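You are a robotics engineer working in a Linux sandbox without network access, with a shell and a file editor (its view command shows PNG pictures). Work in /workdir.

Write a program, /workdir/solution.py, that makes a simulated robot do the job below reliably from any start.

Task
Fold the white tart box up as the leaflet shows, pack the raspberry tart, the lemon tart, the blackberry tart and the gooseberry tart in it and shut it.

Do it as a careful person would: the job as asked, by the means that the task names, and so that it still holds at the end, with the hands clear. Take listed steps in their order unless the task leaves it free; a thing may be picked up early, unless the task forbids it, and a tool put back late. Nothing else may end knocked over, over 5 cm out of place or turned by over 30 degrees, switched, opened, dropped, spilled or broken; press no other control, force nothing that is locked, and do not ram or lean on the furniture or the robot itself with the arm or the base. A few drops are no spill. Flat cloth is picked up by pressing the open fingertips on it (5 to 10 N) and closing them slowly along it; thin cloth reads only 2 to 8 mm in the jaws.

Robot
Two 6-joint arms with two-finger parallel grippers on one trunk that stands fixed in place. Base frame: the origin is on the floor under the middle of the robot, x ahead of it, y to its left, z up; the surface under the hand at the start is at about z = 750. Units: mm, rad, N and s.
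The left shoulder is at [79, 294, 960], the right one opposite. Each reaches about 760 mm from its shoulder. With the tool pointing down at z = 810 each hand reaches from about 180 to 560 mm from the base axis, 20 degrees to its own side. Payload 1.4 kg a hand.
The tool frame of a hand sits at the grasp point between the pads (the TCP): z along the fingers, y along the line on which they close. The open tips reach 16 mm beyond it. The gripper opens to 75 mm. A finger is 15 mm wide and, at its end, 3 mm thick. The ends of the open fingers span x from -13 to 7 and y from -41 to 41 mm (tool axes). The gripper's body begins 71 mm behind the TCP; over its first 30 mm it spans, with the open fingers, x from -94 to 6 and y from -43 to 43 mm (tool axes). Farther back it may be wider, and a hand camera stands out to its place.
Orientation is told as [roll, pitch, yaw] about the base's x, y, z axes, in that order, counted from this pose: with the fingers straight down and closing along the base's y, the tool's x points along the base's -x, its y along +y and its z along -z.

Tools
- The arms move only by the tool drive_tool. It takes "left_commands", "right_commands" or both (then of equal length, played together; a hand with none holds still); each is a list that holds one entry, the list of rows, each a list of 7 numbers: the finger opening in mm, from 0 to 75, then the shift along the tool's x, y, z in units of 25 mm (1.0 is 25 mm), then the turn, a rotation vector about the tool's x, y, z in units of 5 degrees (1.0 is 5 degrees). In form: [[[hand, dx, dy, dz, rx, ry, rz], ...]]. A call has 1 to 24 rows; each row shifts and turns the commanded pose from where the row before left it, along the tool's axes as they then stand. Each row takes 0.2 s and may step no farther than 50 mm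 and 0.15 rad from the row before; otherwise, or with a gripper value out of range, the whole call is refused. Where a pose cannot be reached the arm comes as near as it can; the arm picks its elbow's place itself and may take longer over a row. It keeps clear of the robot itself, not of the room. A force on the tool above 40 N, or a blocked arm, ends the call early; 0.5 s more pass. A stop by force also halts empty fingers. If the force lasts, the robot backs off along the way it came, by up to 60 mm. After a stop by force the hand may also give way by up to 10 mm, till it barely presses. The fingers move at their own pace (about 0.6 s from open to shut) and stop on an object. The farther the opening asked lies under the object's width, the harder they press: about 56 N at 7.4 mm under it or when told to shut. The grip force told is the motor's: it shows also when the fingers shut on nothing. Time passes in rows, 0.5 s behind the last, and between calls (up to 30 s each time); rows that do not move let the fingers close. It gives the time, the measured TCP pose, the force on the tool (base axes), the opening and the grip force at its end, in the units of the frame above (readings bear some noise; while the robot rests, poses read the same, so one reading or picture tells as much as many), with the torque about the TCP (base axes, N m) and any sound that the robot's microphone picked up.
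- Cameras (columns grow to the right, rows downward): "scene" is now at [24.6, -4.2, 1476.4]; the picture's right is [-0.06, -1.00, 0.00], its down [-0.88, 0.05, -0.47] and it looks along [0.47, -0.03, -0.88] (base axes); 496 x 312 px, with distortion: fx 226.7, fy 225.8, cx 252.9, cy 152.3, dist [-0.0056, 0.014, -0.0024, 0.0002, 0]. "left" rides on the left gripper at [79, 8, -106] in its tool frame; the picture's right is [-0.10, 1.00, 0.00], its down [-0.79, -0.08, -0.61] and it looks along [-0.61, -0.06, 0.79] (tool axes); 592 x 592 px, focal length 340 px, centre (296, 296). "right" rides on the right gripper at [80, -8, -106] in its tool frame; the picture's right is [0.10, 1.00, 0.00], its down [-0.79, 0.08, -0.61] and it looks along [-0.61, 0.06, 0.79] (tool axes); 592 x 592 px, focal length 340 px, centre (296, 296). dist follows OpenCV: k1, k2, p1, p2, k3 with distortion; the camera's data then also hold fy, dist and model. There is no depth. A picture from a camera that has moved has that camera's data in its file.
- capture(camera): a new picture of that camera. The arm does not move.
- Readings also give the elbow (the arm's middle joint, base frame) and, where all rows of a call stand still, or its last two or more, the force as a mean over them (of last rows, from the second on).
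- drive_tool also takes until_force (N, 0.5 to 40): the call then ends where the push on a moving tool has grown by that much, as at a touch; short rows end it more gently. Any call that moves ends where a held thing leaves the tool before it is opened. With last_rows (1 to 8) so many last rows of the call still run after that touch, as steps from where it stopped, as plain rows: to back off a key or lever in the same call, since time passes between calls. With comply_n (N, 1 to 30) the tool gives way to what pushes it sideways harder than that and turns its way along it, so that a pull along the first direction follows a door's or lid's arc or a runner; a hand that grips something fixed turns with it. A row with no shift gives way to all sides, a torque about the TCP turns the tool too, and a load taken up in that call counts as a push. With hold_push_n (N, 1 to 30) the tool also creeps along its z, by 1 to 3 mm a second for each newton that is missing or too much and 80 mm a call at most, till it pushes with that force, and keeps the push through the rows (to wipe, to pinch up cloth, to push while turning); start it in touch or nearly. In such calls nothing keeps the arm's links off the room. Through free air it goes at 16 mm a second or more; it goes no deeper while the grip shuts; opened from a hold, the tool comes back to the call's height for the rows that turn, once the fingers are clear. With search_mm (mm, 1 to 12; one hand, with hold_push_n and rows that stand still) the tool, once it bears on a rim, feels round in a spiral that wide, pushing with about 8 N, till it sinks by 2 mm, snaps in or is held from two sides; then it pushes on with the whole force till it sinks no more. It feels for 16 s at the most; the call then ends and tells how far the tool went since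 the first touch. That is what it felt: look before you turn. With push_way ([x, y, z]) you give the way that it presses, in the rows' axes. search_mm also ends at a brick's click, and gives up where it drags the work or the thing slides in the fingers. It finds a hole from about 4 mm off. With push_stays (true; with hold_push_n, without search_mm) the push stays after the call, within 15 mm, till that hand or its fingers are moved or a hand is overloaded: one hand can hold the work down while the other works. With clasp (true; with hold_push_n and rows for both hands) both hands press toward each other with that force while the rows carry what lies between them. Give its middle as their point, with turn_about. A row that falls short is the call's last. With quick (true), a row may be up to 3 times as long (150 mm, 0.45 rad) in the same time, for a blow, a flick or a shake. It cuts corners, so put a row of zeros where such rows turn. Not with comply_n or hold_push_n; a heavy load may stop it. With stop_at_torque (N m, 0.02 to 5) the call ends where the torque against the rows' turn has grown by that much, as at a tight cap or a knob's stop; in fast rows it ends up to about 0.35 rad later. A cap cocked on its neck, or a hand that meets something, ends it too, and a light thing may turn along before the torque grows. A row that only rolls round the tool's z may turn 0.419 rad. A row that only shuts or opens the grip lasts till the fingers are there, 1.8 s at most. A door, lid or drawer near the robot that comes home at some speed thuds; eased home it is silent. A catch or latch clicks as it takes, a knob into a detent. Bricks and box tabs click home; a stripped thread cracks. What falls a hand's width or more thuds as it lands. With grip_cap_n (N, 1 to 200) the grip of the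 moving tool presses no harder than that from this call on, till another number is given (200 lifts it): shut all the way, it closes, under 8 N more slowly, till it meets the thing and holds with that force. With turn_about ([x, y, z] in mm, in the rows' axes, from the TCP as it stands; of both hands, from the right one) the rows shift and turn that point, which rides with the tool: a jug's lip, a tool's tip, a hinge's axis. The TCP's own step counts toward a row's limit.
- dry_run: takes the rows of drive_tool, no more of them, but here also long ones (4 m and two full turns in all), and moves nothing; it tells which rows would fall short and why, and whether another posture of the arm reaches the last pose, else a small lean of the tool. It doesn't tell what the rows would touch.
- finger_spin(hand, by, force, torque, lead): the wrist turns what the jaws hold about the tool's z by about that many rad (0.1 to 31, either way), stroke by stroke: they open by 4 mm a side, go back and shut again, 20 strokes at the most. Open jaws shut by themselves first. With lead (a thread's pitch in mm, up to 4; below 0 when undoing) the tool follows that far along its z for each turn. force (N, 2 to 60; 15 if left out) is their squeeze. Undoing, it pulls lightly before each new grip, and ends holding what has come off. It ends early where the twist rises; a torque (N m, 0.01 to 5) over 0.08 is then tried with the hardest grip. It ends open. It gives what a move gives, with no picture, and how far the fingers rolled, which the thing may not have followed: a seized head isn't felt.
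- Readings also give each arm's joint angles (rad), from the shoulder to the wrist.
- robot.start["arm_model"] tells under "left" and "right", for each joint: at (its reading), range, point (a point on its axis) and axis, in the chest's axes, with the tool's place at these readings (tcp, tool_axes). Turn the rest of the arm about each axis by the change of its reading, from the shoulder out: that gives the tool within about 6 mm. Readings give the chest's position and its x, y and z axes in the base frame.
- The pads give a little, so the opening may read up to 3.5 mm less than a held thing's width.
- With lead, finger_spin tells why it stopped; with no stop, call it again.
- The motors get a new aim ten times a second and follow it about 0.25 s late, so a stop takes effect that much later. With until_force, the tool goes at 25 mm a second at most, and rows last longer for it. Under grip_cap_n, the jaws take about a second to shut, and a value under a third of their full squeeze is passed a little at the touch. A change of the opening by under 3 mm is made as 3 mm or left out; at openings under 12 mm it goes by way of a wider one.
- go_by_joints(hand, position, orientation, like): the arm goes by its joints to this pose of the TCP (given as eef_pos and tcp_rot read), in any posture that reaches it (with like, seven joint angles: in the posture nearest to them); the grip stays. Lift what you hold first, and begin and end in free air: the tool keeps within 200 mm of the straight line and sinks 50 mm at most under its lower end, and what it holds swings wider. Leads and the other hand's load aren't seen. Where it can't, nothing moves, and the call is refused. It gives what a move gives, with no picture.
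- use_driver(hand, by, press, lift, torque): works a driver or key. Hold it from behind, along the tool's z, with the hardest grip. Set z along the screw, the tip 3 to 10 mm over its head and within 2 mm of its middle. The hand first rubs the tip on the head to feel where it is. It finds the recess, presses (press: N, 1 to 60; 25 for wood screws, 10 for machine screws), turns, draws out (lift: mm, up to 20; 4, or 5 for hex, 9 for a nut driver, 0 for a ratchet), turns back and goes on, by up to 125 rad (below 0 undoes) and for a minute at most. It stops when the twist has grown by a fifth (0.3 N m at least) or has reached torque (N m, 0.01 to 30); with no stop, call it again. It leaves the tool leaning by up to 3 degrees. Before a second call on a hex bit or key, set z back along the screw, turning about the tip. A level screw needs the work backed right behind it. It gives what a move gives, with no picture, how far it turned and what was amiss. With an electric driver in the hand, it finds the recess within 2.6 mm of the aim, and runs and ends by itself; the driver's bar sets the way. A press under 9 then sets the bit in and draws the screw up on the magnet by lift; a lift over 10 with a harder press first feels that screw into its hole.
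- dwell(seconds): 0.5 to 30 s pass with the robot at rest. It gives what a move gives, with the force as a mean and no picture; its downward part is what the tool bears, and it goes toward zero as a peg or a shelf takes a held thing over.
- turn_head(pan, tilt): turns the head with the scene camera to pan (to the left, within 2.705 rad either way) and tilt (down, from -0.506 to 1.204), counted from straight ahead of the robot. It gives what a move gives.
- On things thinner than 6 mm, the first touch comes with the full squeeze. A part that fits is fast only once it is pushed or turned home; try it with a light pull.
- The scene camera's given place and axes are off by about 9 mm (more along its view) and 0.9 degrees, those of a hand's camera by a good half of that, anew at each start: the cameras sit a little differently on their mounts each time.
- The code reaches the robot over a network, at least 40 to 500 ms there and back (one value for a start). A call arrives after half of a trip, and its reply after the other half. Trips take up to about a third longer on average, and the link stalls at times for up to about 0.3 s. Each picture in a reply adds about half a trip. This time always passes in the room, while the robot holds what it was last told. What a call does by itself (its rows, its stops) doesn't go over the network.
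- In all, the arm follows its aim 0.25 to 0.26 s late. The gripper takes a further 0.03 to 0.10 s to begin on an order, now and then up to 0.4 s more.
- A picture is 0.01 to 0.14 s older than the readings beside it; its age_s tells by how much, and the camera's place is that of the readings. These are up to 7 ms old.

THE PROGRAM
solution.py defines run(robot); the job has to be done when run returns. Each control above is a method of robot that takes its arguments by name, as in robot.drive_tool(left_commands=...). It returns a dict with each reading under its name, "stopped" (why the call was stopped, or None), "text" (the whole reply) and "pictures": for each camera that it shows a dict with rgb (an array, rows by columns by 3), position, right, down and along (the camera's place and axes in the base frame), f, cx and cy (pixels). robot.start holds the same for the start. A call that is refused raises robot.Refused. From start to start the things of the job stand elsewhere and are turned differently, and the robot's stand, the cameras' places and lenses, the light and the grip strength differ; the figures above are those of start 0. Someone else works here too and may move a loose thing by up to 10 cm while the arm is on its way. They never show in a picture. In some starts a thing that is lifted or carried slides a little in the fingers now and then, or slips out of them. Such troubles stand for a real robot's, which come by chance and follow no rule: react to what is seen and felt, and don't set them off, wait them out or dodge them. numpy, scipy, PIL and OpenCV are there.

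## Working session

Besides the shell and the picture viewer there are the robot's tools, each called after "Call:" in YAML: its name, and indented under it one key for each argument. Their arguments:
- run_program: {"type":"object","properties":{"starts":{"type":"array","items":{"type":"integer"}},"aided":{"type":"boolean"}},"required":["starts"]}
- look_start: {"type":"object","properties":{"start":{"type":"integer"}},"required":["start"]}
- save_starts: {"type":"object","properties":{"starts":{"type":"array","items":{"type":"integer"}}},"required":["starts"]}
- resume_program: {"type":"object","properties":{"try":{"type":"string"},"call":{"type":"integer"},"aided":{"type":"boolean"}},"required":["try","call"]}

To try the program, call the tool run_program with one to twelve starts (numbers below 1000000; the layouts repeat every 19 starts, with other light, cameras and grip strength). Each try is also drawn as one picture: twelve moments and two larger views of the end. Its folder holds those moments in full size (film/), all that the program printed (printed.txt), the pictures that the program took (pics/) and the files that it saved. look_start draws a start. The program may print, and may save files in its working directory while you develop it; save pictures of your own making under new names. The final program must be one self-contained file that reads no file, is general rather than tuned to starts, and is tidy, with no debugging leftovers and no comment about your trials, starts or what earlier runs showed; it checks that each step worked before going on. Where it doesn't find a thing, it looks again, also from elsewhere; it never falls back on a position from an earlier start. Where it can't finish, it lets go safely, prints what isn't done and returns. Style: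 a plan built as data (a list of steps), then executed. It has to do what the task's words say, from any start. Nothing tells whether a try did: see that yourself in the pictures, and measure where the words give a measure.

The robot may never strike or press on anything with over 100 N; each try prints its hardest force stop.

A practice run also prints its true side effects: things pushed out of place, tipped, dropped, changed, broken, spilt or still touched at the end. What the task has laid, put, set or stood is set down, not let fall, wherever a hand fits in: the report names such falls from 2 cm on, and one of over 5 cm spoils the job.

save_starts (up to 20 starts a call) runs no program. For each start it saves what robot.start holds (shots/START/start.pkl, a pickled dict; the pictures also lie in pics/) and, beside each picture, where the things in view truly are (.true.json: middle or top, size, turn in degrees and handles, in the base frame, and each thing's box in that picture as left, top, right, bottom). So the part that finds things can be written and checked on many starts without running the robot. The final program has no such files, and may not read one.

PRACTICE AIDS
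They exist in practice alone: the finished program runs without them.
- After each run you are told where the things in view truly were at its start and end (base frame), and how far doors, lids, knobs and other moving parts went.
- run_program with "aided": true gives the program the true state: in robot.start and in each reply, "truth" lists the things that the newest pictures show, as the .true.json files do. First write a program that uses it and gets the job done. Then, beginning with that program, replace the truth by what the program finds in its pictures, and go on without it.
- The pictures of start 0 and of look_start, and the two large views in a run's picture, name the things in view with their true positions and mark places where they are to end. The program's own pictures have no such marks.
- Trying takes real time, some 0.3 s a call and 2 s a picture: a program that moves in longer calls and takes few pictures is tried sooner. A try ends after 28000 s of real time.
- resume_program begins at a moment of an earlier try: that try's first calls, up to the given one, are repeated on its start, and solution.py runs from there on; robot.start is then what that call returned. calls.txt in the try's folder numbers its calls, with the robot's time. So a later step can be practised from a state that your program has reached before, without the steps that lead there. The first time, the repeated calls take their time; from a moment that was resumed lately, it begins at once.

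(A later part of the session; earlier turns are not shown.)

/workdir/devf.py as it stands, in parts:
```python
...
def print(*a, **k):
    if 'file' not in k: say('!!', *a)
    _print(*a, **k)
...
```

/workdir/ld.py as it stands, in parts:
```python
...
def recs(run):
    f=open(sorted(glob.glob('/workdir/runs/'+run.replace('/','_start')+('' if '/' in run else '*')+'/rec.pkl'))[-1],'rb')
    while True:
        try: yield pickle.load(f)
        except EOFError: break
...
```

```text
truly, parts that move: white tart box right side turns from 90 (shut) to 0 (open) degrees: 0 at the start, 0 to 148.2 on the way, 91.3 at the end; white tart box right front ear turns from 90 (shut) to 0 (open) degrees: -0 at the start, -27.8 to 138.9 on the way, 89.6 at the end; white tart box front wall turns from 90 (shut) to 0 (open) degrees: -0 at the start, -1.3 to 90.6 on the way, 89.5 at the end; white tart box wall top turns from 90 (shut) to 0 (open) degrees: -0 at the start, -0.2 to 106.3 on the way, 80.3 at the end; white tart box inner wall turns from 90 (shut) to 0 (open) degrees: 0 at the start, 0 to 110.4 on the way, 98.7 at the end; white tart box right back ear turns from 90 (shut) to 0 (open) degrees: 0 at the start, -28.1 to 148.4 on the way, 89.5 at the end; white tart box left side turns from 90 (shut) to 0 (open) degrees: 0 at the start, 0 to 150.8 on the way, 90.9 at the end; white tart box left front ear turns from 90 (shut) to 0 (open) degrees: -0 at the start, -39 to 139.1 on the way, 89.6 at the end
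stand the other side up: the right arm is in the robot's own way
start the near wing: stopped in row 11 (right hand): the held thing left the tool; the commanded pose is now the measured one
fold the flap in: the box is not where it should be
pack the lemon tart: the lemon tart has moved
The box is folded, packed and shut.

start 70: the program ran to its end; ended at 1670 s after 628 calls; force stops 0; side effects: none; picture: runs/128_start70/film.png
truly, at the start (base frame, mm): white tart box middle [407.0, -90.0, 751.0], turned -174.0 degrees; raspberry tart middle [389.0, 283.0, 763.0], turned -57.0 degrees; white tart box inside top [407.0, -92.0, 753.0], turned -174.0 degrees; lemon tart middle [436.0, 210.0, 763.0], turned -57.0 degrees; blackberry tart middle [462.0, 329.0, 763.0], turned -57.0 degrees; gooseberry tart middle [508.0, 256.0, 763.0], turned -57.0 degrees; white tart box right front ear middle [285.0, 16.0, 751.0], turned to -0.0 degrees (shut 90.0, open 0.0); white tart box right side middle [296.0, -101.0, 751.0], turned to 0.0 degrees (shut 90.0, open 0.0); white tart box front wall middle [396.0, 26.0, 751.0], turned to -0.0 degrees (shut 90.0, open 0.0); white tart box wall top middle [393.0, 53.0, 751.0], turned to -0.0 degrees (shut 90.0, open 0.0); small baking sheet middle [449.0, 270.0, 755.0], turned -57.0 degrees; white tart box inner wall middle [390.0, 81.0, 751.0], turned to 0.0 degrees (shut 90.0, open 0.0); white tart box right back ear middle [308.0, -216.0, 751.0], turned to 0.0 degrees (shut 90.0, open 0.0); white tart box back wall middle [418.0, -206.0, 751.0], turned to -0.0 degrees (shut 90.0, open 0.0); white tart box left front ear middle [506.0, 38.0, 751.0], turned to -0.0 degrees (shut 90.0, open 0.0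); white tart box left side middle [518.0, -79.0, 751.0], turned to 0.0 degrees (shut 90.0, open 0.0)
truly, at the end (base frame, mm): white tart box middle [389.0, -79.0, 751.0], turned 170.0 degrees; raspberry tart middle [419.0, -121.0, 762.0], turned -57.0 degrees; white tart box inside top [388.0, -81.0, 753.0], turned 170.0 degrees; lemon tart middle [350.0, -109.0, 762.0], turned -58.0 degrees; blackberry tart middle [422.0, -61.0, 762.0], turned -73.0 degrees; gooseberry tart middle [361.0, -41.0, 762.0], turned -88.0 degrees; white tart box right back ear middle [316.0, -156.0, 776.0], turned to 89.5 degrees (shut 90.0, open 0.0); small baking sheet middle [449.0, 270.0, 755.0], turned -57.0 degrees; white tart box back wall middle [373.0, -170.0, 776.0], turned to 87.6 degrees (shut 90.0, open 0.0); white tart box left back ear middle [431.0, -176.0, 776.0], turned to 89.5 degrees (shut 90.0, open 0.0); white tart box lid middle [387.0, -86.0, 798.0], turned to 94.1 degrees (shut 90.0, open 0.0); white tart box right lid wing middle [310.0, -70.0, 779.0], turned to 98.1 degrees (shut 90.0, open 0.0); white tart box right side middle [304.0, -64.0, 776.0], turned to 90.8 degrees (shut 90.0, open 0.0); white tart box left lid wing middle [466.0, -97.0, 779.0], turned to 99.0 degrees (shut 90.0, open 0.0); white tart box left side middle [474.0, -94.0, 776.0], turned to 90.3 degrees (shut 90.0, open 0.0); white tart box wall top middle [404.0, 8.0, 801.0], turned to 80.3 degrees (shut 90.0, open 0.0)
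truly, parts that move: white tart box right front ear turns from 90 (shut) to 0 (open) degrees: -0 at the start, -27.8 to 139.9 on the way, 89.6 at the end; white tart box right side turns from 90 (shut) to 0 (open) degrees: 0 at the start, 0 to 147.7 on the way, 90.8 at the end; white tart box front wall turns from 90 (shut) to 0 (open) degrees: -0 at the start, -2.7 to 90.5 on the way, 89.5 at the end; white tart box wall top turns from 90 (shut) to 0 (open) degrees: -0 at the start, -0.3 to 100.9 on the way, 80.3 at the end; white tart box inner wall turns from 90 (shut) to 0 (open) degrees: 0 at the start, 0 to 110.4 on the way, 99.1 at the end; white tart box right back ear turns from 90 (shut) to 0 (open) degrees: 0 at the start, -27.8 to 149.5 on the way, 89.5 at the end; white tart box back wall turns from 90 (shut) to 0 (open) degrees: -0 at the start, -2.3 to 90.5 on the way, 87.6 at the end; white tart box left front ear turns from 90 (shut) to 0 (open) degrees: -0 at the start, -40.4 to 139.2 on the way, 89.6 at the end
stand the other side up: the box is not where it should be
stand the other side up: the box is not where it should be
stand the other side up: the near side is not in the jaws
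turn the four ears in: the box is not where it should be
The box is folded, packed and shut.

start 71: the program ran to its end; ended at 1628 s after 569 calls; force stops 0; side effects: none; picture: runs/128_start71/film.png
truly, at the start (base frame, mm): white tart box middle [350.0, -206.0, 751.0], turned 161.0 degrees; raspberry tart middle [378.0, 179.0, 763.0], turned -114.0 degrees; white tart box inside top [349.0, -208.0, 753.0], turned 161.0 degrees; lemon tart middle [343.0, 100.0, 763.0], turned -114.0 degrees; blackberry tart middle [456.0, 145.0, 763.0], turned -114.0 degrees; gooseberry tart middle [422.0, 66.0, 763.0], turned -114.0 degrees; white tart box right front ear middle [284.0, -59.0, 751.0], turned to -0.0 degrees (shut 90.0, open 0.0); small baking sheet middle [400.0, 123.0, 755.0], turned -114.0 degrees; white tart box front wall middle [388.0, -96.0, 751.0], turned to -0.0 degrees (shut 90.0, open 0.0); white tart box wall top middle [397.0, -70.0, 751.0], turned to -0.0 degrees (shut 90.0, open 0.0); white tart box right side middle [245.0, -170.0, 751.0], turned to 0.0 degrees (shut 90.0, open 0.0); white tart box inner wall middle [406.0, -44.0, 751.0], turned to 0.0 degrees (shut 90.0, open 0.0); white tart box left front ear middle [493.0, -131.0, 751.0], turned to -0.0 degrees (shut 90.0, open 0.0); white tart box left side middle [455.0, -242.0, 751.0], turned to 0.0 degrees (shut 90.0, open 0.0); white tart box right back ear middle [207.0, -279.0, 751.0], turned to 0.0 degrees (shut 90.0, open 0.0); white tart box back wall middle [312.0, -316.0, 751.0], turned to -0.0 degrees (shut 90.0, open 0.0)
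truly, at the end (base frame, mm): white tart box middle [384.0, -159.0, 751.0], turned -179.0 degrees; raspberry tart middle [409.0, -194.0, 762.0], turned -128.0 degrees; white tart box inside top [384.0, -160.0, 753.0], turned -179.0 degrees; lemon tart middle [346.0, -195.0, 762.0], turned -114.0 degrees; blackberry tart middle [418.0, -136.0, 762.0], turned -85.0 degrees; white tart box right back ear middle [327.0, -248.0, 775.0], turned to 89.5 degrees (shut 90.0, open 0.0); white tart box back wall middle [385.0, -251.0, 776.0], turned to 87.6 degrees (shut 90.0, open 0.0); white tart box right lid wing middle [304.0, -164.0, 779.0], turned to 97.5 degrees (shut 90.0, open 0.0); white tart box right side middle [298.0, -160.0, 776.0], turned to 91.5 degrees (shut 90.0, open 0.0); white tart box left back ear middle [443.0, -246.0, 775.0], turned to 89.5 degrees (shut 90.0, open 0.0); white tart box lid middle [384.0, -166.0, 798.0], turned to 93.8 degrees (shut 90.0, open 0.0); small baking sheet middle [400.0, 122.0, 755.0], turned -114.0 degrees; white tart box left side middle [470.0, -157.0, 776.0], turned to 91.1 degrees (shut 90.0, open 0.0); white tart box wall top middle [383.0, -70.0, 801.0], turned to 80.2 degrees (shut 90.0, open 0.0); white tart box lid flap middle [383.0, -78.0, 776.0], turned to 86.0 degrees (shut 90.0, open 0.0); white tart box inner wall middle [383.0, -74.0, 778.0], turned to 98.8 degrees (shut 90.0, open 0.0)
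truly, parts that move: white tart box right front ear turns from 90 (shut) to 0 (open) degrees: -0 at the start, -27.8 to 138.9 on the way, 89.6 at the end; white tart box front wall turns from 90 (shut) to 0 (open) degrees: -0 at the start, -1 to 90.5 on the way, 89.5 at the end; white tart box wall top turns from 90 (shut) to 0 (open) degrees: -0 at the start, -0.2 to 106.6 on the way, 80.2 at the end; white tart box right side turns from 90 (shut) to 0 (open) degrees: 0 at the start, 0 to 148.2 on the way, 91.5 at the end; white tart box inner wall turns from 90 (shut) to 0 (open) degrees: 0 at the start, 0 to 109.1 on the way, 98.8 at the end; white tart box left front ear turns from 90 (shut) to 0 (open) degrees: -0 at the start, -35.8 to 139.8 on the way, 89.6 at the end; white tart box left side turns from 90 (shut) to 0 (open) degrees: 0 at the start, 0 to 150 on the way, 91.1 at the end; white tart box right back ear turns from 90 (shut) to 0 (open) degrees: 0 at the start, -28.2 to 149.1 on the way, 89.5 at the end
fold the flap in: the box is not where it should be
The box is folded, packed and shut.

start 73: the program ran to its end; ended at 1524 s after 570 calls; force stops 0; side effects: tart lemon was dropped, not set down; lemon tart was let fall 6 cm into its place; picture: runs/128_start73/film.png
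truly, at the start (base frame, mm): white tart box middle [296.0, -219.0, 751.0], turned 164.0 degrees; raspberry tart middle [491.0, 167.0, 763.0], turned -167.0 degrees; white tart box inside top [296.0, -220.0, 753.0], turned 164.0 degrees; lemon tart middle [407.0, 148.0, 763.0], turned -167.0 degrees; blackberry tart middle [511.0, 84.0, 763.0], turned -167.0 degrees; gooseberry tart middle [427.0, 64.0, 763.0], turned -167.0 degrees; white tart box front wall middle [327.0, -107.0, 751.0], turned to -0.0 degrees (shut 90.0, open 0.0); white tart box wall top middle [335.0, -80.0, 751.0], turned to -0.0 degrees (shut 90.0, open 0.0); white tart box inner wall middle [342.0, -53.0, 751.0], turned to 0.0 degrees (shut 90.0, open 0.0); white tart box right front ear middle [221.0, -76.0, 751.0], turned to -0.0 degrees (shut 90.0, open 0.0); white tart box left front ear middle [435.0, -135.0, 751.0], turned to -0.0 degrees (shut 90.0, open 0.0); white tart box right side middle [189.0, -189.0, 751.0], turned to 0.0 degrees (shut 90.0, open 0.0); white tart box left side middle [403.0, -248.0, 751.0], turned to 0.0 degrees (shut 90.0, open 0.0); white tart box back wall middle [265.0, -331.0, 751.0], turned to -0.0 degrees (shut 90.0, open 0.0); white tart box left back ear middle [372.0, -360.0, 751.0], turned to 0.0 degrees (shut 90.0, open 0.0); small baking sheet middle [459.0, 116.0, 755.0], turned -167.0 degrees
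truly, at the end (base frame, mm): white tart box middle [364.0, -94.0, 751.0], turned -173.0 degrees; raspberry tart middle [411.0, -130.0, 762.0], turned -166.0 degrees; white tart box inside top [365.0, -95.0, 753.0], turned -173.0 degrees; lemon tart middle [335.0, -134.0, 762.0], turned -108.0 degrees; blackberry tart middle [390.0, -61.0, 762.0], turned -166.0 degrees; gooseberry tart middle [330.0, -70.0, 762.0], turned -166.0 degrees; white tart box right back ear middle [316.0, -188.0, 775.0], turned to 89.5 degrees (shut 90.0, open 0.0); white tart box back wall middle [375.0, -186.0, 776.0], turned to 87.5 degrees (shut 90.0, open 0.0); white tart box right lid wing middle [286.0, -107.0, 780.0], turned to 98.3 degrees (shut 90.0, open 0.0); white tart box right side middle [279.0, -103.0, 776.0], turned to 91.2 degrees (shut 90.0, open 0.0); white tart box left back ear middle [433.0, -175.0, 776.0], turned to 89.5 degrees (shut 90.0, open 0.0); white tart box lid middle [365.0, -101.0, 799.0], turned to 93.3 degrees (shut 90.0, open 0.0); small baking sheet middle [459.0, 116.0, 755.0], turned -167.0 degrees; white tart box left lid wing middle [443.0, -89.0, 780.0], turned to 98.9 degrees (shut 90.0, open 0.0); white tart box left side middle [450.0, -84.0, 776.0], turned to 90.8 degrees (shut 90.0, open 0.0); white tart box right front ear middle [298.0, -12.0, 775.0], turned to 89.6 degrees (shut 90.0, open 0.0)
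truly, parts that move: white tart box front wall turns from 90 (shut) to 0 (open) degrees: -0 at the start, -2.6 to 90.6 on the way, 89.5 at the end; white tart box wall top turns from 90 (shut) to 0 (open) degrees: -0 at the start, -0.1 to 109.9 on the way, 80.4 at the end; white tart box inner wall turns from 90 (shut) to 0 (open) degrees: 0 at the start, 0 to 108.8 on the way, 98.7 at the end; white tart box right front ear turns from 90 (shut) to 0 (open) degrees: -0 at the start, -27.8 to 139.9 on the way, 89.6 at the end; white tart box left front ear turns from 90 (shut) to 0 (open) degrees: -0 at the start, -36 to 139.2 on the way, 89.6 at the end; white tart box right side turns from 90 (shut) to 0 (open) degrees: 0 at the start, 0 to 148.1 on the way, 91.2 at the end; white tart box left side turns from 90 (shut) to 0 (open) degrees: 0 at the start, 0 to 150.1 on the way, 90.8 at the end; white tart box back wall turns from 90 (shut) to 0 (open) degrees: -0 at the start, -2.1 to 90.5 on the way, 87.5 at the end
pack the lemon tart: stopped in row 24 (left hand): the held thing left the tool; the commanded pose is now the measured one
The box is folded, packed and shut.

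start 74: the program ran to its end; ended at 595 s after 222 calls; force stops 0; side effects: none; picture: runs/128_start74/film.png
truly, at the start (base frame, mm): white tart box middle [457.0, -79.0, 751.0], turned -172.0 degrees; raspberry tart middle [543.0, 308.0, 763.0], turned -175.0 degrees; white tart box inside top [457.0, -81.0, 753.0], turned -172.0 degrees; lemon tart middle [458.0, 300.0, 763.0], turned -175.0 degrees; blackberry tart middle [551.0, 222.0, 763.0], turned -175.0 degrees; gooseberry tart middle [465.0, 215.0, 763.0], turned -175.0 degrees; white tart box right front ear middle [330.0, 21.0, 751.0], turned to -0.0 degrees (shut 90.0, open 0.0); white tart box right side middle [347.0, -95.0, 751.0], turned to 0.0 degrees (shut 90.0, open 0.0); small baking sheet middle [504.0, 261.0, 755.0], turned -175.0 degrees; white tart box front wall middle [440.0, 36.0, 751.0], turned to -0.0 degrees (shut 90.0, open 0.0); white tart box right back ear middle [364.0, -210.0, 751.0], turned to 0.0 degrees (shut 90.0, open 0.0); white tart box inner wall middle [432.0, 91.0, 751.0], turned to 0.0 degrees (shut 90.0, open 0.0); white tart box wall top middle [436.0, 64.0, 751.0], turned to -0.0 degrees (shut 90.0, open 0.0); white tart box back wall middle [474.0, -194.0, 751.0], turned to -0.0 degrees (shut 90.0, open 0.0); white tart box left front ear middle [550.0, 53.0, 751.0], turned to -0.0 degrees (shut 90.0, open 0.0); white tart box left side middle [567.0, -63.0, 751.0], turned to 0.0 degrees (shut 90.0, open 0.0)
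truly, at the end (base frame, mm): white tart box middle [401.0, -21.0, 752.0], turned 173.0 degrees; raspberry tart middle [544.0, 309.0, 763.0], turned -176.0 degrees; white tart box inside top [401.0, -22.0, 753.0], turned 173.0 degrees; lemon tart middle [458.0, 302.0, 763.0], turned -176.0 degrees; blackberry tart middle [550.0, 223.0, 763.0], turned -176.0 degrees; gooseberry tart middle [465.0, 216.0, 763.0], turned -176.0 degrees; white tart box lid flap middle [361.0, -352.0, 752.0], turned to 0.0 degrees (shut 90.0, open 0.0); white tart box right lid wing middle [273.0, -237.0, 752.0], turned to 0.0 degrees (shut 90.0, open 0.0); white tart box lid middle [374.0, -246.0, 751.0], turned to 0.0 degrees (shut 90.0, open 0.0); white tart box right back ear middle [294.0, -124.0, 776.0], turned to -12.7 degrees (shut 90.0, open 0.0); white tart box right front ear middle [322.0, 107.0, 776.0], turned to -12.4 degrees (shut 90.0, open 0.0); small baking sheet middle [504.0, 263.0, 755.0], turned -176.0 degrees; white tart box left lid wing middle [474.0, -262.0, 752.0], turned to 0.0 degrees (shut 90.0, open 0.0); white tart box inner wall middle [422.0, 150.0, 752.0], turned to 0.0 degrees (shut 90.0, open 0.0); white tart box back wall middle [387.0, -136.0, 751.0], turned to -0.0 degrees (shut 90.0, open 0.0); white tart box wall top middle [419.0, 123.0, 752.0], turned to -0.0 degrees (shut 90.0, open 0.0)
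truly, parts that move: white tart box right front ear turns from 90 (shut) to 0 (open) degrees: -0 at the start, -27.4 to -0 on the way, -12.4 at the end; white tart box right side turns from 90 (shut) to 0 (open) degrees: 0 at the start, 0 to 147.5 on the way, 86.8 at the end; white tart box front wall turns from 90 (shut) to 0 (open) degrees: -0 at the start, -0 to 0.8 on the way, 0 at the end; white tart box right back ear turns from 90 (shut) to 0 (open) degrees: 0 at the start, -27.8 to 0.1 on the way, -12.7 at the end; white tart box inner wall turns from 90 (shut) to 0 (open) degrees: 0 at the start, 0 to 0.1 on the way, 0 at the end; white tart box wall top turns from 90 (shut) to 0 (open) degrees: -0 at the start, -0.1 to -0 on the way, -0 at the end; white tart box back wall turns from 90 (shut) to 0 (open) degrees: -0 at the start, -1 to -0 on the way, -0 at the end; white tart box left front ear turns from 90 (shut) to 0 (open) degrees: -0 at the start, -38.3 to 0.7 on the way, -18.5 at the end
turn the four ears in: the right hand cannot reach far enough
turn the four ears in: the right hand cannot reach far enough
turn the four ears in: the right hand cannot reach far enough
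turn the four ears in: the right hand cannot reach far enough
turn the four ears in: the right hand cannot reach far enough
Not done: turn the four ears in; raise the front wall; lock the inner wall; raise the back wall; start the near wing; bend the far wing; bend the near wing; press the near wing in; press the far wing in; fold the flap in; set the box ready; pack the raspberry tart; pack the lemon tart; pack the blackberry tart; pack the gooseberry tart; see that all four are in; shut the lid
```

```bash
cd /workdir
cat > TP <<'E'
#!/bin/bash
# TP RUN_startS STEP STEP2 : log of steps without angles
awk -v a=$2 -v b=${3:-$2} '/^== /{s=$2} s>=a && s<=b && s!="end"' runs/$1/log.txt | sed -E 's/ (BW|FBe|FFe|FL|FS|FW|FWg|IW|LID|NBe|NFe|NS|NW|WT)-?[0-9]+//g' | cut -c1-140
E
chmod +x TP; ./TP 128_start58 16 17
```

```text
== 16 pack the lemon tart #490 t1440 B[380,-143,-2]
 #491 r g[-164,-265,180] e[0,2,0] w74.8 G0 F[4,-1,1] B[380,-143,-2]
= #492 scene r140 share0.89 len1852 moved[0,3,1] err[13,12,3] cam[0,0,0]
* find_tarts r[13,12] l[3,15] b[4,10] g[2,12] sheet[431,114,66] 
 #493 r g[-104,-60,113] e[-2,0,0] w74.8 G0 F[1,-1,2] B[380,-143,-2]
= #494 hand r45 share0.97 len848 moved[1,1,0] err[13,13,3] cam[0,0,0]
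* best_route left comfort4 cost5 z[24,-24,-94] x[-66,66,-34] at[-34,-36,11] 
 #495 r g[-166,-268,180] e[1,1,0] w74.8 G0 F[-2,1,-2] B[380,-143,-2]
 #496 l g[99,266,93] e[0,1,1] w74.8 G0 F[-7,2,-1] B[380,-143,-2]
* spot_tarts l[96,270]/[97,269,13] b[-15,225]/[-16,223,13] g[20,300]/[17,302,13] 
 #498 l g[96,270,61] e[-2,1,-1] w74.8 G0 F[-2,-1,2] B[380,-143,-2]
* spot_tarts l[97,272]/[97,269,13] b[-13,227]/[-16,223,13] g[22,301]/[17,302,13] 
 #500 l g[97,272,35] e[-1,0,-1] w74.8 G0 F[0,-1,3] B[380,-143,-2]
 #501 l g[97,272,11] e[-1,0,1] w74.8 G0 F[0,0,2] B[380,-143,-2]
 #502 l g[97,272,11] e[-1,0,-1] w68.9 G0 F[1,-1,1] B[380,-143,-2]
 #503 l g[97,272,11] e[0,-1,0] w46.4 G2 F[-3,0,1] B[380,-143,-2]
 #504 l g[97,272,45] e[1,-1,-2] w46.2 G2 F[0,-1,-4] B[380,-143,-2]
 #506 l g[-34,-36,78] e[0,0,1] w46.2 G2 F[-6,11,-1] B[380,-143,-2]
= #507 hand r15 share1.00 len516 moved[-1,-7,-1] err[12,5,2] cam[0,1,3]
 #508 l g[-34,-36,41] e[-3,4,-7] w46.2 G1 F[7,-11,-1] B[380,-143,-2]
 #509 l g[-34,-36,41] e[3,-2,1] w46.2 G2 F[-6,9,0] B[380,-143,-2]
 #510 l g[-34,-36,19] e[1,0,0] w46.2 G2 F[1,-2,2] B[380,-143,-2]
!#511 stopped in row 5 (left hand): the held thing left the tool; the commanded pose is now the measured one
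 #513 l g[-34,-36,11] e[2,-2,-1] w43.5 G1 F[6,-10,1] B[380,-142,-2]
 #514 l g[-34,-36,11] e[2,-2,-1] w62.4 G0 F[5,-8,-1] B[379,-143,-2]
 #515 l g[-34,-36,93] e[-2,3,-6] w62.4 G0 F[-1,0,0] B[379,-143,-2]
* spot_tarts r[37,-29]/[36,-34,12] l[-26,-45]/[-26,-49,12] 
== 17 pack the blackberry tart #516 t1498 B[379,-143,-2]
 #518 l g[-164,537,180] e[-1,-1,0] w75.0 G0 F[3,0,0] B[379,-143,-2]
= #519 scene r140 share0.89 len1772 moved[0,6,1] err[13,11,3] cam[0,0,0]
* find_tarts r[14,12] l[15,8] b[4,10] g[2,12] sheet[431,114,66] 
 #520 r g[-104,-60,113] e[-2,1,0] w74.8 G0 F[-1,1,1] B[379,-143,-2]
= #521 hand r45 share0.96 len856 moved[1,1,0] err[14,12,2] cam[0,0,0]
* best_route right comfort4 cost3 z[-9,15,-98] x[49,-85,-17] at[35,33,11] 
 #523 r g[-15,220,93] e[0,0,2] w74.8 G0 F[-6,-8,-1] B[379,-143,-2]
* spot_tarts b[-14,220]/[-15,223,13] g[18,298]/[18,302,13] 
 #525 r g[-14,219,61] e[0,0,1] w74.8 G0 F[0,-1,3] B[379,-143,-2]
* spot_tarts b[-13,219]/[-15,223,13] g[19,296]/[18,302,13] 
 #527 r g[-13,218,35] e[0,1,1] w74.8 G0 F[0,0,3] B[379,-143,-2]
 #528 r g[-13,218,11] e[0,1,2] w74.8 G0 F[1,0,2] B[379,-143,-2]
 #529 r g[-13,218,11] e[1,3,0] w68.9 G0 F[-7,-7,1] B[379,-143,-2]
!#530 stopped in row 12 (right hand): the held thing left the tool; the commanded pose is now the measured one
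 #532 r g[-13,218,11] e[-1,-1,-1] w42.8 G1 F[-1,0,-2] B[379,-143,-2]
!! pack the blackberry tart: the blackberry tart is not in the jaws
 #533 r g[-13,217,10] e[0,0,0] w59.8 G0 F[-3,-4,0] B[379,-143,-2]
 #534 r g[-11,210,79] e[-1,-1,-2] w59.8 G0 F[0,0,-3] B[379,-143,-2]
 #535 r g[-165,-268,180] e[0,-1,0] w75.0 G0 F[3,-1,2] B[379,-143,-2]
= #536 scene r140 share0.89 len1808 moved[-1,-1,0] err[13,12,3] cam[0,0,0]
 #537 r g[-104,-60,113] e[-2,-1,0] w75.0 G0 F[0,0,3] B[379,-143,-2]
= #538 hand r20 share0.96 len840 moved[0,1,0] err[13,12,3] cam[0,0,0]
 #539 r g[-166,-267,180] e[0,0,0] w75.0 G0 F[1,0,-3] B[379,-143,-2]
= #540 scene r140 share0.91 len1908 moved[0,-1,1] err[14,11,3] cam[0,0,0]
* find_tarts r[14,12] l[15,8] b[4,11] g[2,12] sheet[431,114,66] 
 #541 r g[-104,-60,113] e[-1,0,-1] w75.0 G0 F[1,0,1] B[379,-143,-2]
= #542 hand r45 share0.97 len880 moved[0,1,-1] err[13,13,2] cam[0,0,0]
* best_route right comfort4 cost3 z[-9,15,-98] x[49,-85,-17] at[35,33,11] 
 #544 r g[-16,218,93] e[0,-1,1] w75.0 G0 F[-6,-9,-2] B[379,-143,-2]
* spot_tarts b[-15,218]/[-16,221,13] g[17,296]/[18,302,13] 
 #546 r g[-15,216,61] e[0,0,1] w75.0 G0 F[0,-1,2] B[379,-143,-2]
* spot_tarts b[9,227]/[11,238,13] g[17,292]/[18,302,13] 
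!! pack the blackberry tart: the blackberry tart has moved
 #548 r g[-15,216,62] e[0,1,0] w75.0 G0 F[0,-1,0] B[379,-143,-2]
 #549 r g[-13,209,131] e[-1,1,-4] w75.0 G0 F[-1,1,-3] B[379,-143,-2]
 #551 r g[-164,-269,180] e[0,1,1] w75.0 G0 F[3,0,1] B[379,-143,-2]
= #552 scene r140 share0.88 len1780 moved[0,-1,0] err[13,11,3] cam[0,0,0]
 #553 r g[-104,-60,113] e[-1,0,-1] w75.0 G0 F[0,0,1] B[379,-143,-2]
= #554 hand r20 share0.96 len856 moved[0,1,0] err[14,12,3] cam[0,0,0]
 #555 r g[-166,-267,180] e[1,0,0] w75.0 G0 F[-1,1,-2] B[379,-143,-2]
= #556 scene r140 share0.89 len1796 moved[0,-1,0] err[13,11,3] cam[0,0,0]
* find_tarts r[14,12] l[15,8] b[3,12] g[2,12] sheet[431,114,66] 
 #557 r g[-104,-60,113] e[-2,0,0] w75.0 G0 F[-1,0,1] B[379,-143,-2]
= #558 hand r45 share0.95 len848 moved[0,1,0] err[14,12,3] cam[0,0,0]
* best_route left comfort4 cost4 z[24,-24,-94] x[-66,66,-34] at[34,34,11] 
 #559 r g[-166,-267,180] e[0,-1,0] w75.0 G0 F[0,1,-2] B[379,-143,-2]
 #560 l g[12,236,93] e[-2,0,-1] w75.0 G0 F[-5,2,0] B[379,-143,-2]
* spot_tarts b[10,239]/[11,238,13] g[17,304]/[18,302,13] 
 #562 l g[11,238,61] e[-1,-1,-1] w75.0 G0 F[-2,0,2] B[379,-143,-2]
* spot_tarts b[12,239]/[11,238,13] g[20,302]/[18,302,13] 
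 #564 l g[13,238,35] e[-1,0,-1] w75.0 G0 F[-1,0,2] B[379,-143,-2]
 #565 l g[13,238,11] e[-1,0,-1] w75.0 G0 F[0,1,2] B[379,-143,-2]
 #566 l g[13,238,11] e[-2,0,-3] w69.1 G0 F[2,-2,-1] B[379,-143,-2]
!#567 stopped in row 4 (left hand): the held thing left the tool; the commanded pose is now the measured one
 #569 l g[13,238,11] e[0,0,0] w41.6 G2 F[-1,0,-2] B[379,-143,-2]
 #570 l g[13,238,45] e[0,0,-1] w41.6 G2 F[1,0,-5] B[379,-143,-2]
 #571 l g[34,34,78] e[0,2,1] w41.6 G2 F[-8,9,-2] B[379,-143,-2]
= #572 hand r15 share0.98 len160 moved[-6,2,0] err[7,15,2] cam[1,0,1]
 #573 l g[34,34,41] e[-1,1,0] w41.6 G2 F[-1,1,2] B[379,-143,-2]
 #574 l g[34,34,19] e[-1,1,-1] w41.6 G2 F[-1,2,2] B[379,-143,-2]
 #575 l g[34,34,11] e[-1,0,0] w41.6 G2 F[0,0,3] B[379,-143,-2]
 #576 l g[34,34,11] e[1,-1,0] w62.6 G0 F[-5,7,1] B[380,-142,-3]
 #577 l g[34,34,93] e[0,1,-3] w62.6 G0 F[0,0,-4] B[380,-142,-3]
* spot_tarts r[42,-37]/[37,-33,12] l[-21,-52]/[-25,-49,12] b[34,36]/[29,41,12] 
```

```bash
cd /workdir && cat ld.py | head -40; python3 - <<'E'
from ld import *
R=recs('128/58')
seen=None
for r in R:
    if r['control'] in('view','locate') or not 496<=r['n']<=580: continue
    t={x['name'].split()[0]:x for x in r['r'].get('truth',[]) if x['name'].endswith(' tart')}
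    if r['n'] in (503,511,530): print(r['r']['text'][:900]); print(t.get('lemon'),t.get('blackberry'))
E
```

```text
import glob,pickle,json,time,sys
for f in sorted(glob.glob('/workdir/fin/[0-9]*.py')): exec(compile(open(f).read(),f,'exec'))
np.set_printoptions(linewidth=200,suppress=True,precision=1)
def start_of(s): return pickle.load(open(f'/workdir/shots/{s}/start.pkl','rb'))
def truth_of(s): return {t['name']:t for cam in ('right','left','scene') for t in json.load(open(f'/workdir/shots/{s}/pics/000_{cam}.true.json'))['things']}
def mont(t,n,f='/workdir/v/a.png'):
    t=t+[t[0]*0]*(-len(t)%n); cv2.imwrite(f,np.vstack([np.hstack(t[i:i+n]) for i in range(0,len(t),n)]))
def rig_of(run,step):
    import zlib,io,builtins
    g=globals(); g['_CLS']={k:v for k,v in g.items() if isinstance(v,type)}; builtins.DEVG=g
    class U(pickle.Unpickler):
        def persistent_load(s,pid): return None
    r=U(io.BytesIO(zlib.decompress(open(sorted(glob.glob('/workdir/runs/'+run.replace('/','_start')+('' if '/' in run else '*')+f'/ck_{step:02d}_*.pkl'))[-1],'rb').read()))).load()[0]
    r.__dict__.setdefault('locked',HEMMED if r.clicks>=2 else {}); r.sheet is None or r.sort_things(); return r
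def recs(run):
    f=open(sorted(glob.glob('/workdir/runs/'+run.replace('/','_start')+('' if '/' in run else '*')+'/rec.pkl'))[-1],'rb')
    while True:
        try: yield pickle.load(f)
        except EOFError: break
def view_of(o):
    rgb=cv2.imdecode(o['png'],1); e,a=o['pose']
    v=View(dict(f=o['focal'],cx=o['centre'][0],cy=o['centre'][1],rgb=rgb,position=e,right=a[:,0],down=a[:,1],along=a[:,2]))
    un=lambda b:np.unpackbits(b)[:rgb.shape[0]*rgb.shape[1]].reshape(rgb.shape[:2])>0
    v.hidden=un(o['hidden']); v.backed=un(o['backed']); v.back=lambda f:None; v.grade(None,o['usual']); del v.back
    return v
t: 1472.6
left_eef_pos: [484.9, 126.7, 778.7]
left_tcp_rot: [0.015, -0.391, -1.359]
left_contact_force: [-2.9, -0.1, 1.2]
left_mean force: [-3.28, 0.76, 1.35]
left_ft_torque: [0.0, -0.04, 0.04]
left_width: 46.4
left_gripper_force: 2.5
left_joint angles: [0.349, 0.792, 0.0, 1.534, 0.586, 1.251, -0.972]
left_elbow: [255.0, 229.0, 1146.0]
right_eef_pos: [210.9, -394.4, 946.5]
right_tcp_rot: [0.022, 0.086, -0.096]
right_contact_force: [0.4, 0.4, -0.7]
right_mean force: [0.36, 0.52, -0.51]
right_ft_torque: [0.02, -0.04, -0.06]
right_width: 74.8
right_gripper_force: 0.2
right_joint angles: [-0.463, -0.113, 0.0, 2.084, 1.258, 1.58, -0.365]
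right_elbow: [51.1, -295.9, 1221.9]
left joints allow a turn about the tool's z of: [1.047, -3.142]
chest position: [-0.1, -0.0, 960.1]
chest axes: [[1.0, 0.0, 0.0], [0.0, 1.0, 0.0], [0.0, 0.0, 1.0]]
head pan, tilt: [-0.101, 1.1]
stops so far: 3, the hardest 
{'name': 'lemon tart', 'centre': [486.0, 122.0, 763.0], 'size': [53.0, 53.0, 19.0], 'yaw': 65.0, 'tilt': 0, 'foot_top_z': [754.0, 773.0]} {'name': 'blackberry tart', 'centre': [372.0, 80.0, 763.0], 'size': [53.0, 53.0, 19.0], 'yaw': 65.0, 'tilt': 0, 'foot_top_z': [754.0, 773.0]}
t: 1490.7
left_eef_pos: [342.3, -191.6, 775.7]
left_tcp_rot: [-0.023, -0.377, -0.834]
left_contact_force: [0.5, 0.1, 1.3]
left_mean force: [-0.81, 0.73, 3.44]
left_ft_torque: [-0.1, 0.04, 0.02]
left_width: 43.3
left_gripper_force: 0.9
left_joint angles: [1.051, 1.234, 0.0, 0.702, 0.833, 1.627, 0.201]
left_elbow: [193.9, 66.0, 1047.1]
right_eef_pos: [211.1, -394.5, 946.5]
right_tcp_rot: [0.022, 0.084, -0.096]
right_contact_force: [-0.3, 0.4, 0.4]
right_mean force: [0.6, 0.45, -0.24]
right_ft_torque: [0.02, 0.03, -0.01]
right_width: 74.8
right_gripper_force: 0.1
right_joint angles: [-0.463, -0.113, 0.0, 2.084, 1.258, 1.58, -0.365]
right_elbow: [51.1, -295.9, 1221.9]
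left joints allow a turn about the tool's z of: [2.269, -1.92]
chest position: [-0.1, -0.0, 960.1]
chest axes: [[1.0, 0.0, 0.0], [0.0, 1.0, 0.0], [0.0, 0.0, 1.0]]
head pan, tilt: [-0.101, 1.1]
stops so far: 3, the hardest at 40
{'name': 'lemon tart', 'centre': [352.0, -192.0, 763.0], 'size': [53.0, 53.0, 19.0], 'yaw': 94.0, 'tilt': 0, 'foot_top_z': [753.0, 772.0]} {'name': 'blackberry tart', 'centre': [372.0, 80.0, 763.0], 'size': [53.0, 53.0, 19.0], 'yaw': 65.0, 'tilt': 0, 'foot_top_z': [754.0, 773.0]}
t: 1533.2
left_eef_pos: [237.8, 391.7, 943.7]
left_tcp_rot: [-0.021, -0.024, -0.052]
left_contact_force: [0.0, 0.3, -0.3]
left_mean force: [1.3, -0.01, -0.15]
left_ft_torque: [0.01, 0.0, 0.02]
left_width: 75.0
left_gripper_force: 0.0
left_joint angles: [-0.403, -0.127, 0.0, 2.086, 1.171, 1.541, -0.456]
left_elbow: [47.9, 295.1, 1222.1]
right_eef_pos: [378.9, 60.7, 775.3]
right_tcp_rot: [0.061, -0.127, 1.737]
right_contact_force: [-0.4, -0.6, 0.0]
right_mean force: [-1.7, -1.85, 1.26]
right_ft_torque: [0.03, -0.04, -0.04]
right_width: 43.0
right_gripper_force: 1.6
right_joint angles: [0.869, 1.105, 0.0, 0.942, 1.058, 1.433, -0.871]
right_elbow: [225.0, -104.9, 1078.8]
right joints allow a turn about the tool's z of: [2.967, -1.047]
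chest position: [-0.1, -0.0, 960.1]
chest axes: [[1.0, 0.0, 0.0], [0.0, 1.0, 0.0], [0.0, 0.0, 1.0]]
head pan, tilt: [-0.101, 1.1]
stops so far: 3, the hardest 
{'name': 'lemon tart', 'centre': [351.0, -191.0, 762.0], 'size': [53.0, 53.0, 19.0], 'yaw': 94.0, 'tilt': 0, 'foot_top_z': [753.0, 772.0]} {'name': 'blackberry tart', 'centre': [374.0, 81.0, 763.0], 'size': [53.0, 53.0, 19.0], 'yaw': 66.0, 'tilt': 0, 'foot_top_z': [754.0, 773.0]}
```

```bash
cd /workdir && for s in 57 58 61 62 63 66 68 70 71 73; do echo "-- $s"; ./TP 128_start$s 15 19 | awk '/best_route/{printf "%s %s z%s | ", $3,$4,substr($6,2)} /w4[0-9]\.[0-9] G/{ if(!h){printf "%s %s ",$4,$5" "$6}; h=1} /^!/{printf "[%s] ", substr($0,1,34)} /^==/{h=0; printf "\n"} /best_route/{h=0}'; echo; done | grep -v '^$'
```

```text
-- 57
right comfort4 z[-24,24,-94] | e[-1,1,-1] w46.4 G4 
left comfort4 z[33,9,-94] | e[-1,-1,-1] w46.1 G3 
left comfort4 z[24,-24,-94] | e[0,-2,-2] w46.1 G3 
left comfort4 z[0,0,-100] | e[0,1,-1] w44.1 G0 [!! pack the gooseberry tart: the g] left comfort4 z[0,0,-100] | e[-1,-1,-2] w46.7 G2 
-- 58
right comfort4 z[30,17,-94] | [!#479 stopped in row 10 (right han] e[0,0,-2] w42.8 G5 
left comfort4 z[24,-24,-94] | e[0,-1,0] w46.4 G2 [!#511 stopped in row 5 (left hand)] 
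right comfort4 z[-9,15,-98] | [!#530 stopped in row 12 (right han] e[-1,-1,-1] w42.8 G1 [!! pack the blackberry tart: the b] right comfort4 z[-9,15,-98] | [!! pack the blackberry tart: the b] left comfort4 z[24,-24,-94] | [!#567 stopped in row 4 (left hand)] e[0,0,0] w41.6 G2 
left comfort4 z[0,0,-100] | e[1,-2,-1] w45.6 G3 
-- 61
left comfort4 z[33,-33,-88] | e[1,0,0] w46.0 G3 
left comfort4 z[24,-24,-94] | [!#466 stopped in row 13 (left hand] e[1,0,-1] w42.1 G6 
left comfort4 z[24,-24,-94] | [!#491 stopped in row 10 (left hand] e[1,0,0] w42.1 G5 
left comfort4 z[0,0,-100] | [!! pack the gooseberry tart: the g] left comfort4 z[15,-9,-98] | e[0,-2,1] w46.4 G2 
-- 62
left comfort4 z[23,-41,-88] | [!#434 stopped in row 10 (left hand] e[0,-1,1] w42.5 G5 
left comfort4 z[24,-24,-94] | [!#459 stopped in row 10 (left hand] e[-1,0,0] w42.0 G6 
left comfort4 z[24,-24,-94] | e[0,-1,-1] w46.5 G2 
left comfort4 z[0,0,-100] | e[1,0,-1] w45.5 G3 
-- 63
right comfort4 z[0,0,-100] | e[3,2,0] w46.8 G3 
right comfort4 z[0,0,-100] | e[2,-1,-1] w44.3 G4 
right comfort4 z[23,41,-88] | e[-1,0,-1] w46.8 G3 
right comfort4 z[24,24,-94] | e[1,-1,1] w46.5 G3 
-- 66
left comfort4 z[12,-12,-98] | e[-1,-2,-1] w46.4 G2 
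left comfort4 z[0,0,-100] | e[0,-1,0] w44.1 G5 
left comfort4 z[0,0,-100] | e[-1,-2,-2] w46.8 G2 
left comfort4 z[0,0,-100] | e[0,-2,-3] w46.4 G2 
-- 68
right comfort4 z[42,-42,-81] | e[0,3,1] w46.4 G3 
right comfort4 z[24,24,-94] | [!! pack the lemon tart: the lemon ] right comfort4 z[41,23,-88] | e[2,4,2] w47.7 G2 
right comfort4 z[24,24,-94] | e[1,3,2] w46.5 G2 
right comfort4 z[0,0,-100] | e[0,2,1] w47.6 G2 
-- 70
left comfort4 z[34,0,-94] | e[1,-1,-1] w46.5 G2 
left comfort4 z[0,0,-100] | e[0,1,0] w44.7 G4 
left comfort4 z[0,0,-100] | e[0,0,-1] w43.2 G6 
left comfort4 z[0,0,-100] | e[1,0,-1] w46.5 G2 
-- 71
right comfort4 z[47,0,-88] | e[1,2,-1] w46.5 G3 
right comfort4 z[17,4,-98] | e[-1,1,1] w46.5 G3 
left comfort4 z[24,-24,-94] | e[0,-1,-1] w46.2 G3 
right comfort4 z[0,0,-100] | e[-1,1,-1] w46.5 G3 
-- 73
left comfort4 z[24,-24,-94] | e[-3,-1,-2] w46.6 G2 
left comfort4 z[0,0,-100] | e[-1,-1,0] w45.7 G3 [!#450 stopped in row 24 (left hand] [!! pack the lemon tart: stopped in] right comfort-15 z[0,0,-100] | e[-2,-1,-2] w47.5 G2 
left comfort11 z[0,0,-100] | e[1,-2,-1] w46.1 G3 
left comfort20 z[0,0,-100] | e[1,1,-1] w46.1 G3 
```

```bash
cd /workdir && ./TP 128_start73 16 | head -24; echo; ./TP 118_start56 15 18 | grep -B6 -A5 "left the tool" | head -30; grep -l "left the tool" runs/1[01]*/log.txt | while read f; do awk -v f=$f '/^== /{s=$2} s>=15 && s<=19 && /^!#.*left the tool/{print f, $1,$4,$5}' $f; done | head -30; grep -n "TART_GRIP, " fin_*/8_steps.py | cut -c1-70
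```

```text
== 16 pack the lemon tart #433 t1183 B[368,-107,6]
 #435 l g[-75,517,180] e[-1,-2,-1] w74.5 G0 F[2,0,1] B[368,-107,6]
= #436 scene r140 share0.86 len1588 moved[-3,-2,3] err[-4,0,4] cam[0,0,0] BW=18/32
* find_tarts r[-3,1] l[-6,0] b[-11,-1] g[-10,-1] sheet[456,118,14] 
 #437 r g[-94,-54,133] e[-3,-2,0] w75.1 G0 F[4,0,2] B[368,-107,6]
= #438 hand r45 share0.98 len1044 moved[2,2,-3] err[-3,2,1] cam[0,0,1]
* best_route left comfort4 cost1 z[0,0,-100] x[-71,-71,0] at[-36,-38,12] 
 #439 r g[-170,-277,180] e[0,0,0] w75.1 G0 F[-3,3,-2] B[368,-107,6]
 #440 l g[64,244,94] e[-3,-1,0] w74.5 G0 F[-5,3,-1] B[368,-107,6]
* spot_tarts l[65,249]/[65,250,13] b[155,174]/[162,175,13] g[72,166]/[77,164,13] 
 #442 l g[63,246,62] e[-3,-3,0] w74.5 G0 F[0,1,3] B[368,-107,6]
* spot_tarts l[64,248]/[65,250,13] b[154,174]/[162,175,13] g[72,166]/[77,164,13] 
 #444 l g[62,246,36] e[-2,-3,1] w74.5 G0 F[1,0,2] B[368,-107,6]
 #445 l g[62,246,36] e[0,-1,0] w74.5 G0 F[-3,0,1] B[368,-107,6]
 #446 l g[62,246,12] e[-1,0,0] w74.5 G0 F[-3,0,2] B[368,-107,6]
 #447 l g[62,246,12] e[-1,-1,0] w67.7 G0 F[1,0,1] B[368,-107,6]
 #448 l g[62,246,12] e[-1,-1,0] w45.7 G3 F[0,0,2] B[368,-107,6]
 #449 l g[62,246,46] e[-1,0,0] w45.7 G3 F[1,0,-4] B[368,-107,6]
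!#450 stopped in row 24 (left hand): the held thing left the tool; the commanded pose is now the measured one
 #451 l g[-36,-39,81] e[0,0,0] w41.8 G2 F[0,0,0] B[368,-107,6]
 #452 dwell B[368,-107,6]
!! pack the lemon tart: stopped in row 24 (left hand): the held thing left the tool; the commanded pose is now the measured one
 #453 l g[-38,-37,79] e[0,-1,0] w59.9 G0 F[0,0,2] B[368,-107,6]
 #453 l g[-38,-37,79] e[0,-1,0] w59.9 G0 F[0,0,2] B[368,-107,6]

* spot_tarts g[-14,266]/[-17,266,13] 
 #547 r g[-16,268,36] e[0,-1,-3] w75.0 G0 F[-7,-8,1] B[347,-138,-1]
 #548 r g[-16,268,12] e[1,-1,-2] w75.0 G0 F[-1,0,3] B[347,-138,-1]
 #549 r g[-16,268,12] e[0,1,-3] w66.1 G0 F[-6,-9,2] B[347,-138,-1]
 #550 r g[-16,268,12] e[0,1,-3] w47.5 G2 F[4,6,3] B[347,-138,-1]
 #551 r g[-16,268,46] e[0,0,-3] w47.5 G1 F[2,2,-3] B[347,-138,-1]
!#552 stopped in row 23 (right hand): the held thing left the tool; the commanded pose is now the measured one
 #553 r g[-37,38,75] e[0,0,0] w42.4 G0 F[1,0,0] B[347,-138,-1]
 #554 dwell B[347,-138,-1]
!! pack the gooseberry tart: stopped in row 23 (right hand): the held thing left the tool; the commanded pose is now the measured one
 #555 r g[-37,38,75] e[0,0,0] w59.4 G0 F[0,0,0] B[347,-138,-1]
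 #556 r g[-37,37,145] e[1,0,-1] w59.4 G0 F[1,0,-3] B[347,-138,-1]
 #557 r g[-124,-262,180] e[-1,-1,0] w74.5 G0 F[4,0,0] B[347,-138,-1]
= #558 scene r140 share0.92 len1772 moved[-8,3,0] err[-1,3,1] cam[0,0,0] FWg=99/89
 #559 r g[-80,46,242] e[1,-2,0] w74.5 G0 F[-2,-3,-2] B[347,-138,-1]
runs/115_start3/log.txt !#461 row 15
runs/118_start45/log.txt !#452 row 11
runs/118_start56/log.txt !#552 row 23
fin_106/8_steps.py:423:TART_GRIP, OVER_WALL, SHUTTING_PLACE = 2.5, 67,
fin_107/8_steps.py:468:TART_GRIP, TART_JAWS = 2.5, 43  # The jaws stop
fin_110/8_steps.py:469:TART_GRIP, TART_JAWS = 2.5, 43  # The jaws stop
fin_111/8_steps.py:469:TART_GRIP, TART_JAWS = 2.5, 43  # The jaws stop
fin_113/8_steps.py:486:TART_GRIP, TART_JAWS = 2.5, 43  # The jaws stop
fin_114/8_steps.py:488:TART_GRIP, TART_JAWS = 2.5, 43  # The jaws stop
fin_115/8_steps.py:493:TART_GRIP, TART_JAWS = 2.5, 43  # The jaws stop
fin_116/8_steps.py:497:TART_GRIP, TART_JAWS = 2.5, 43  # The jaws stop
fin_118/8_steps.py:501:TART_GRIP, TART_JAWS = 2.5, 43  # The jaws stop
fin_119pre/8_steps.py:513:TART_GRIP, TART_JAWS = 2.5, 43  # The jaws s
fin_128/8_steps.py:513:TART_GRIP, TART_JAWS = 3.2, 43  # The jaws stop
```

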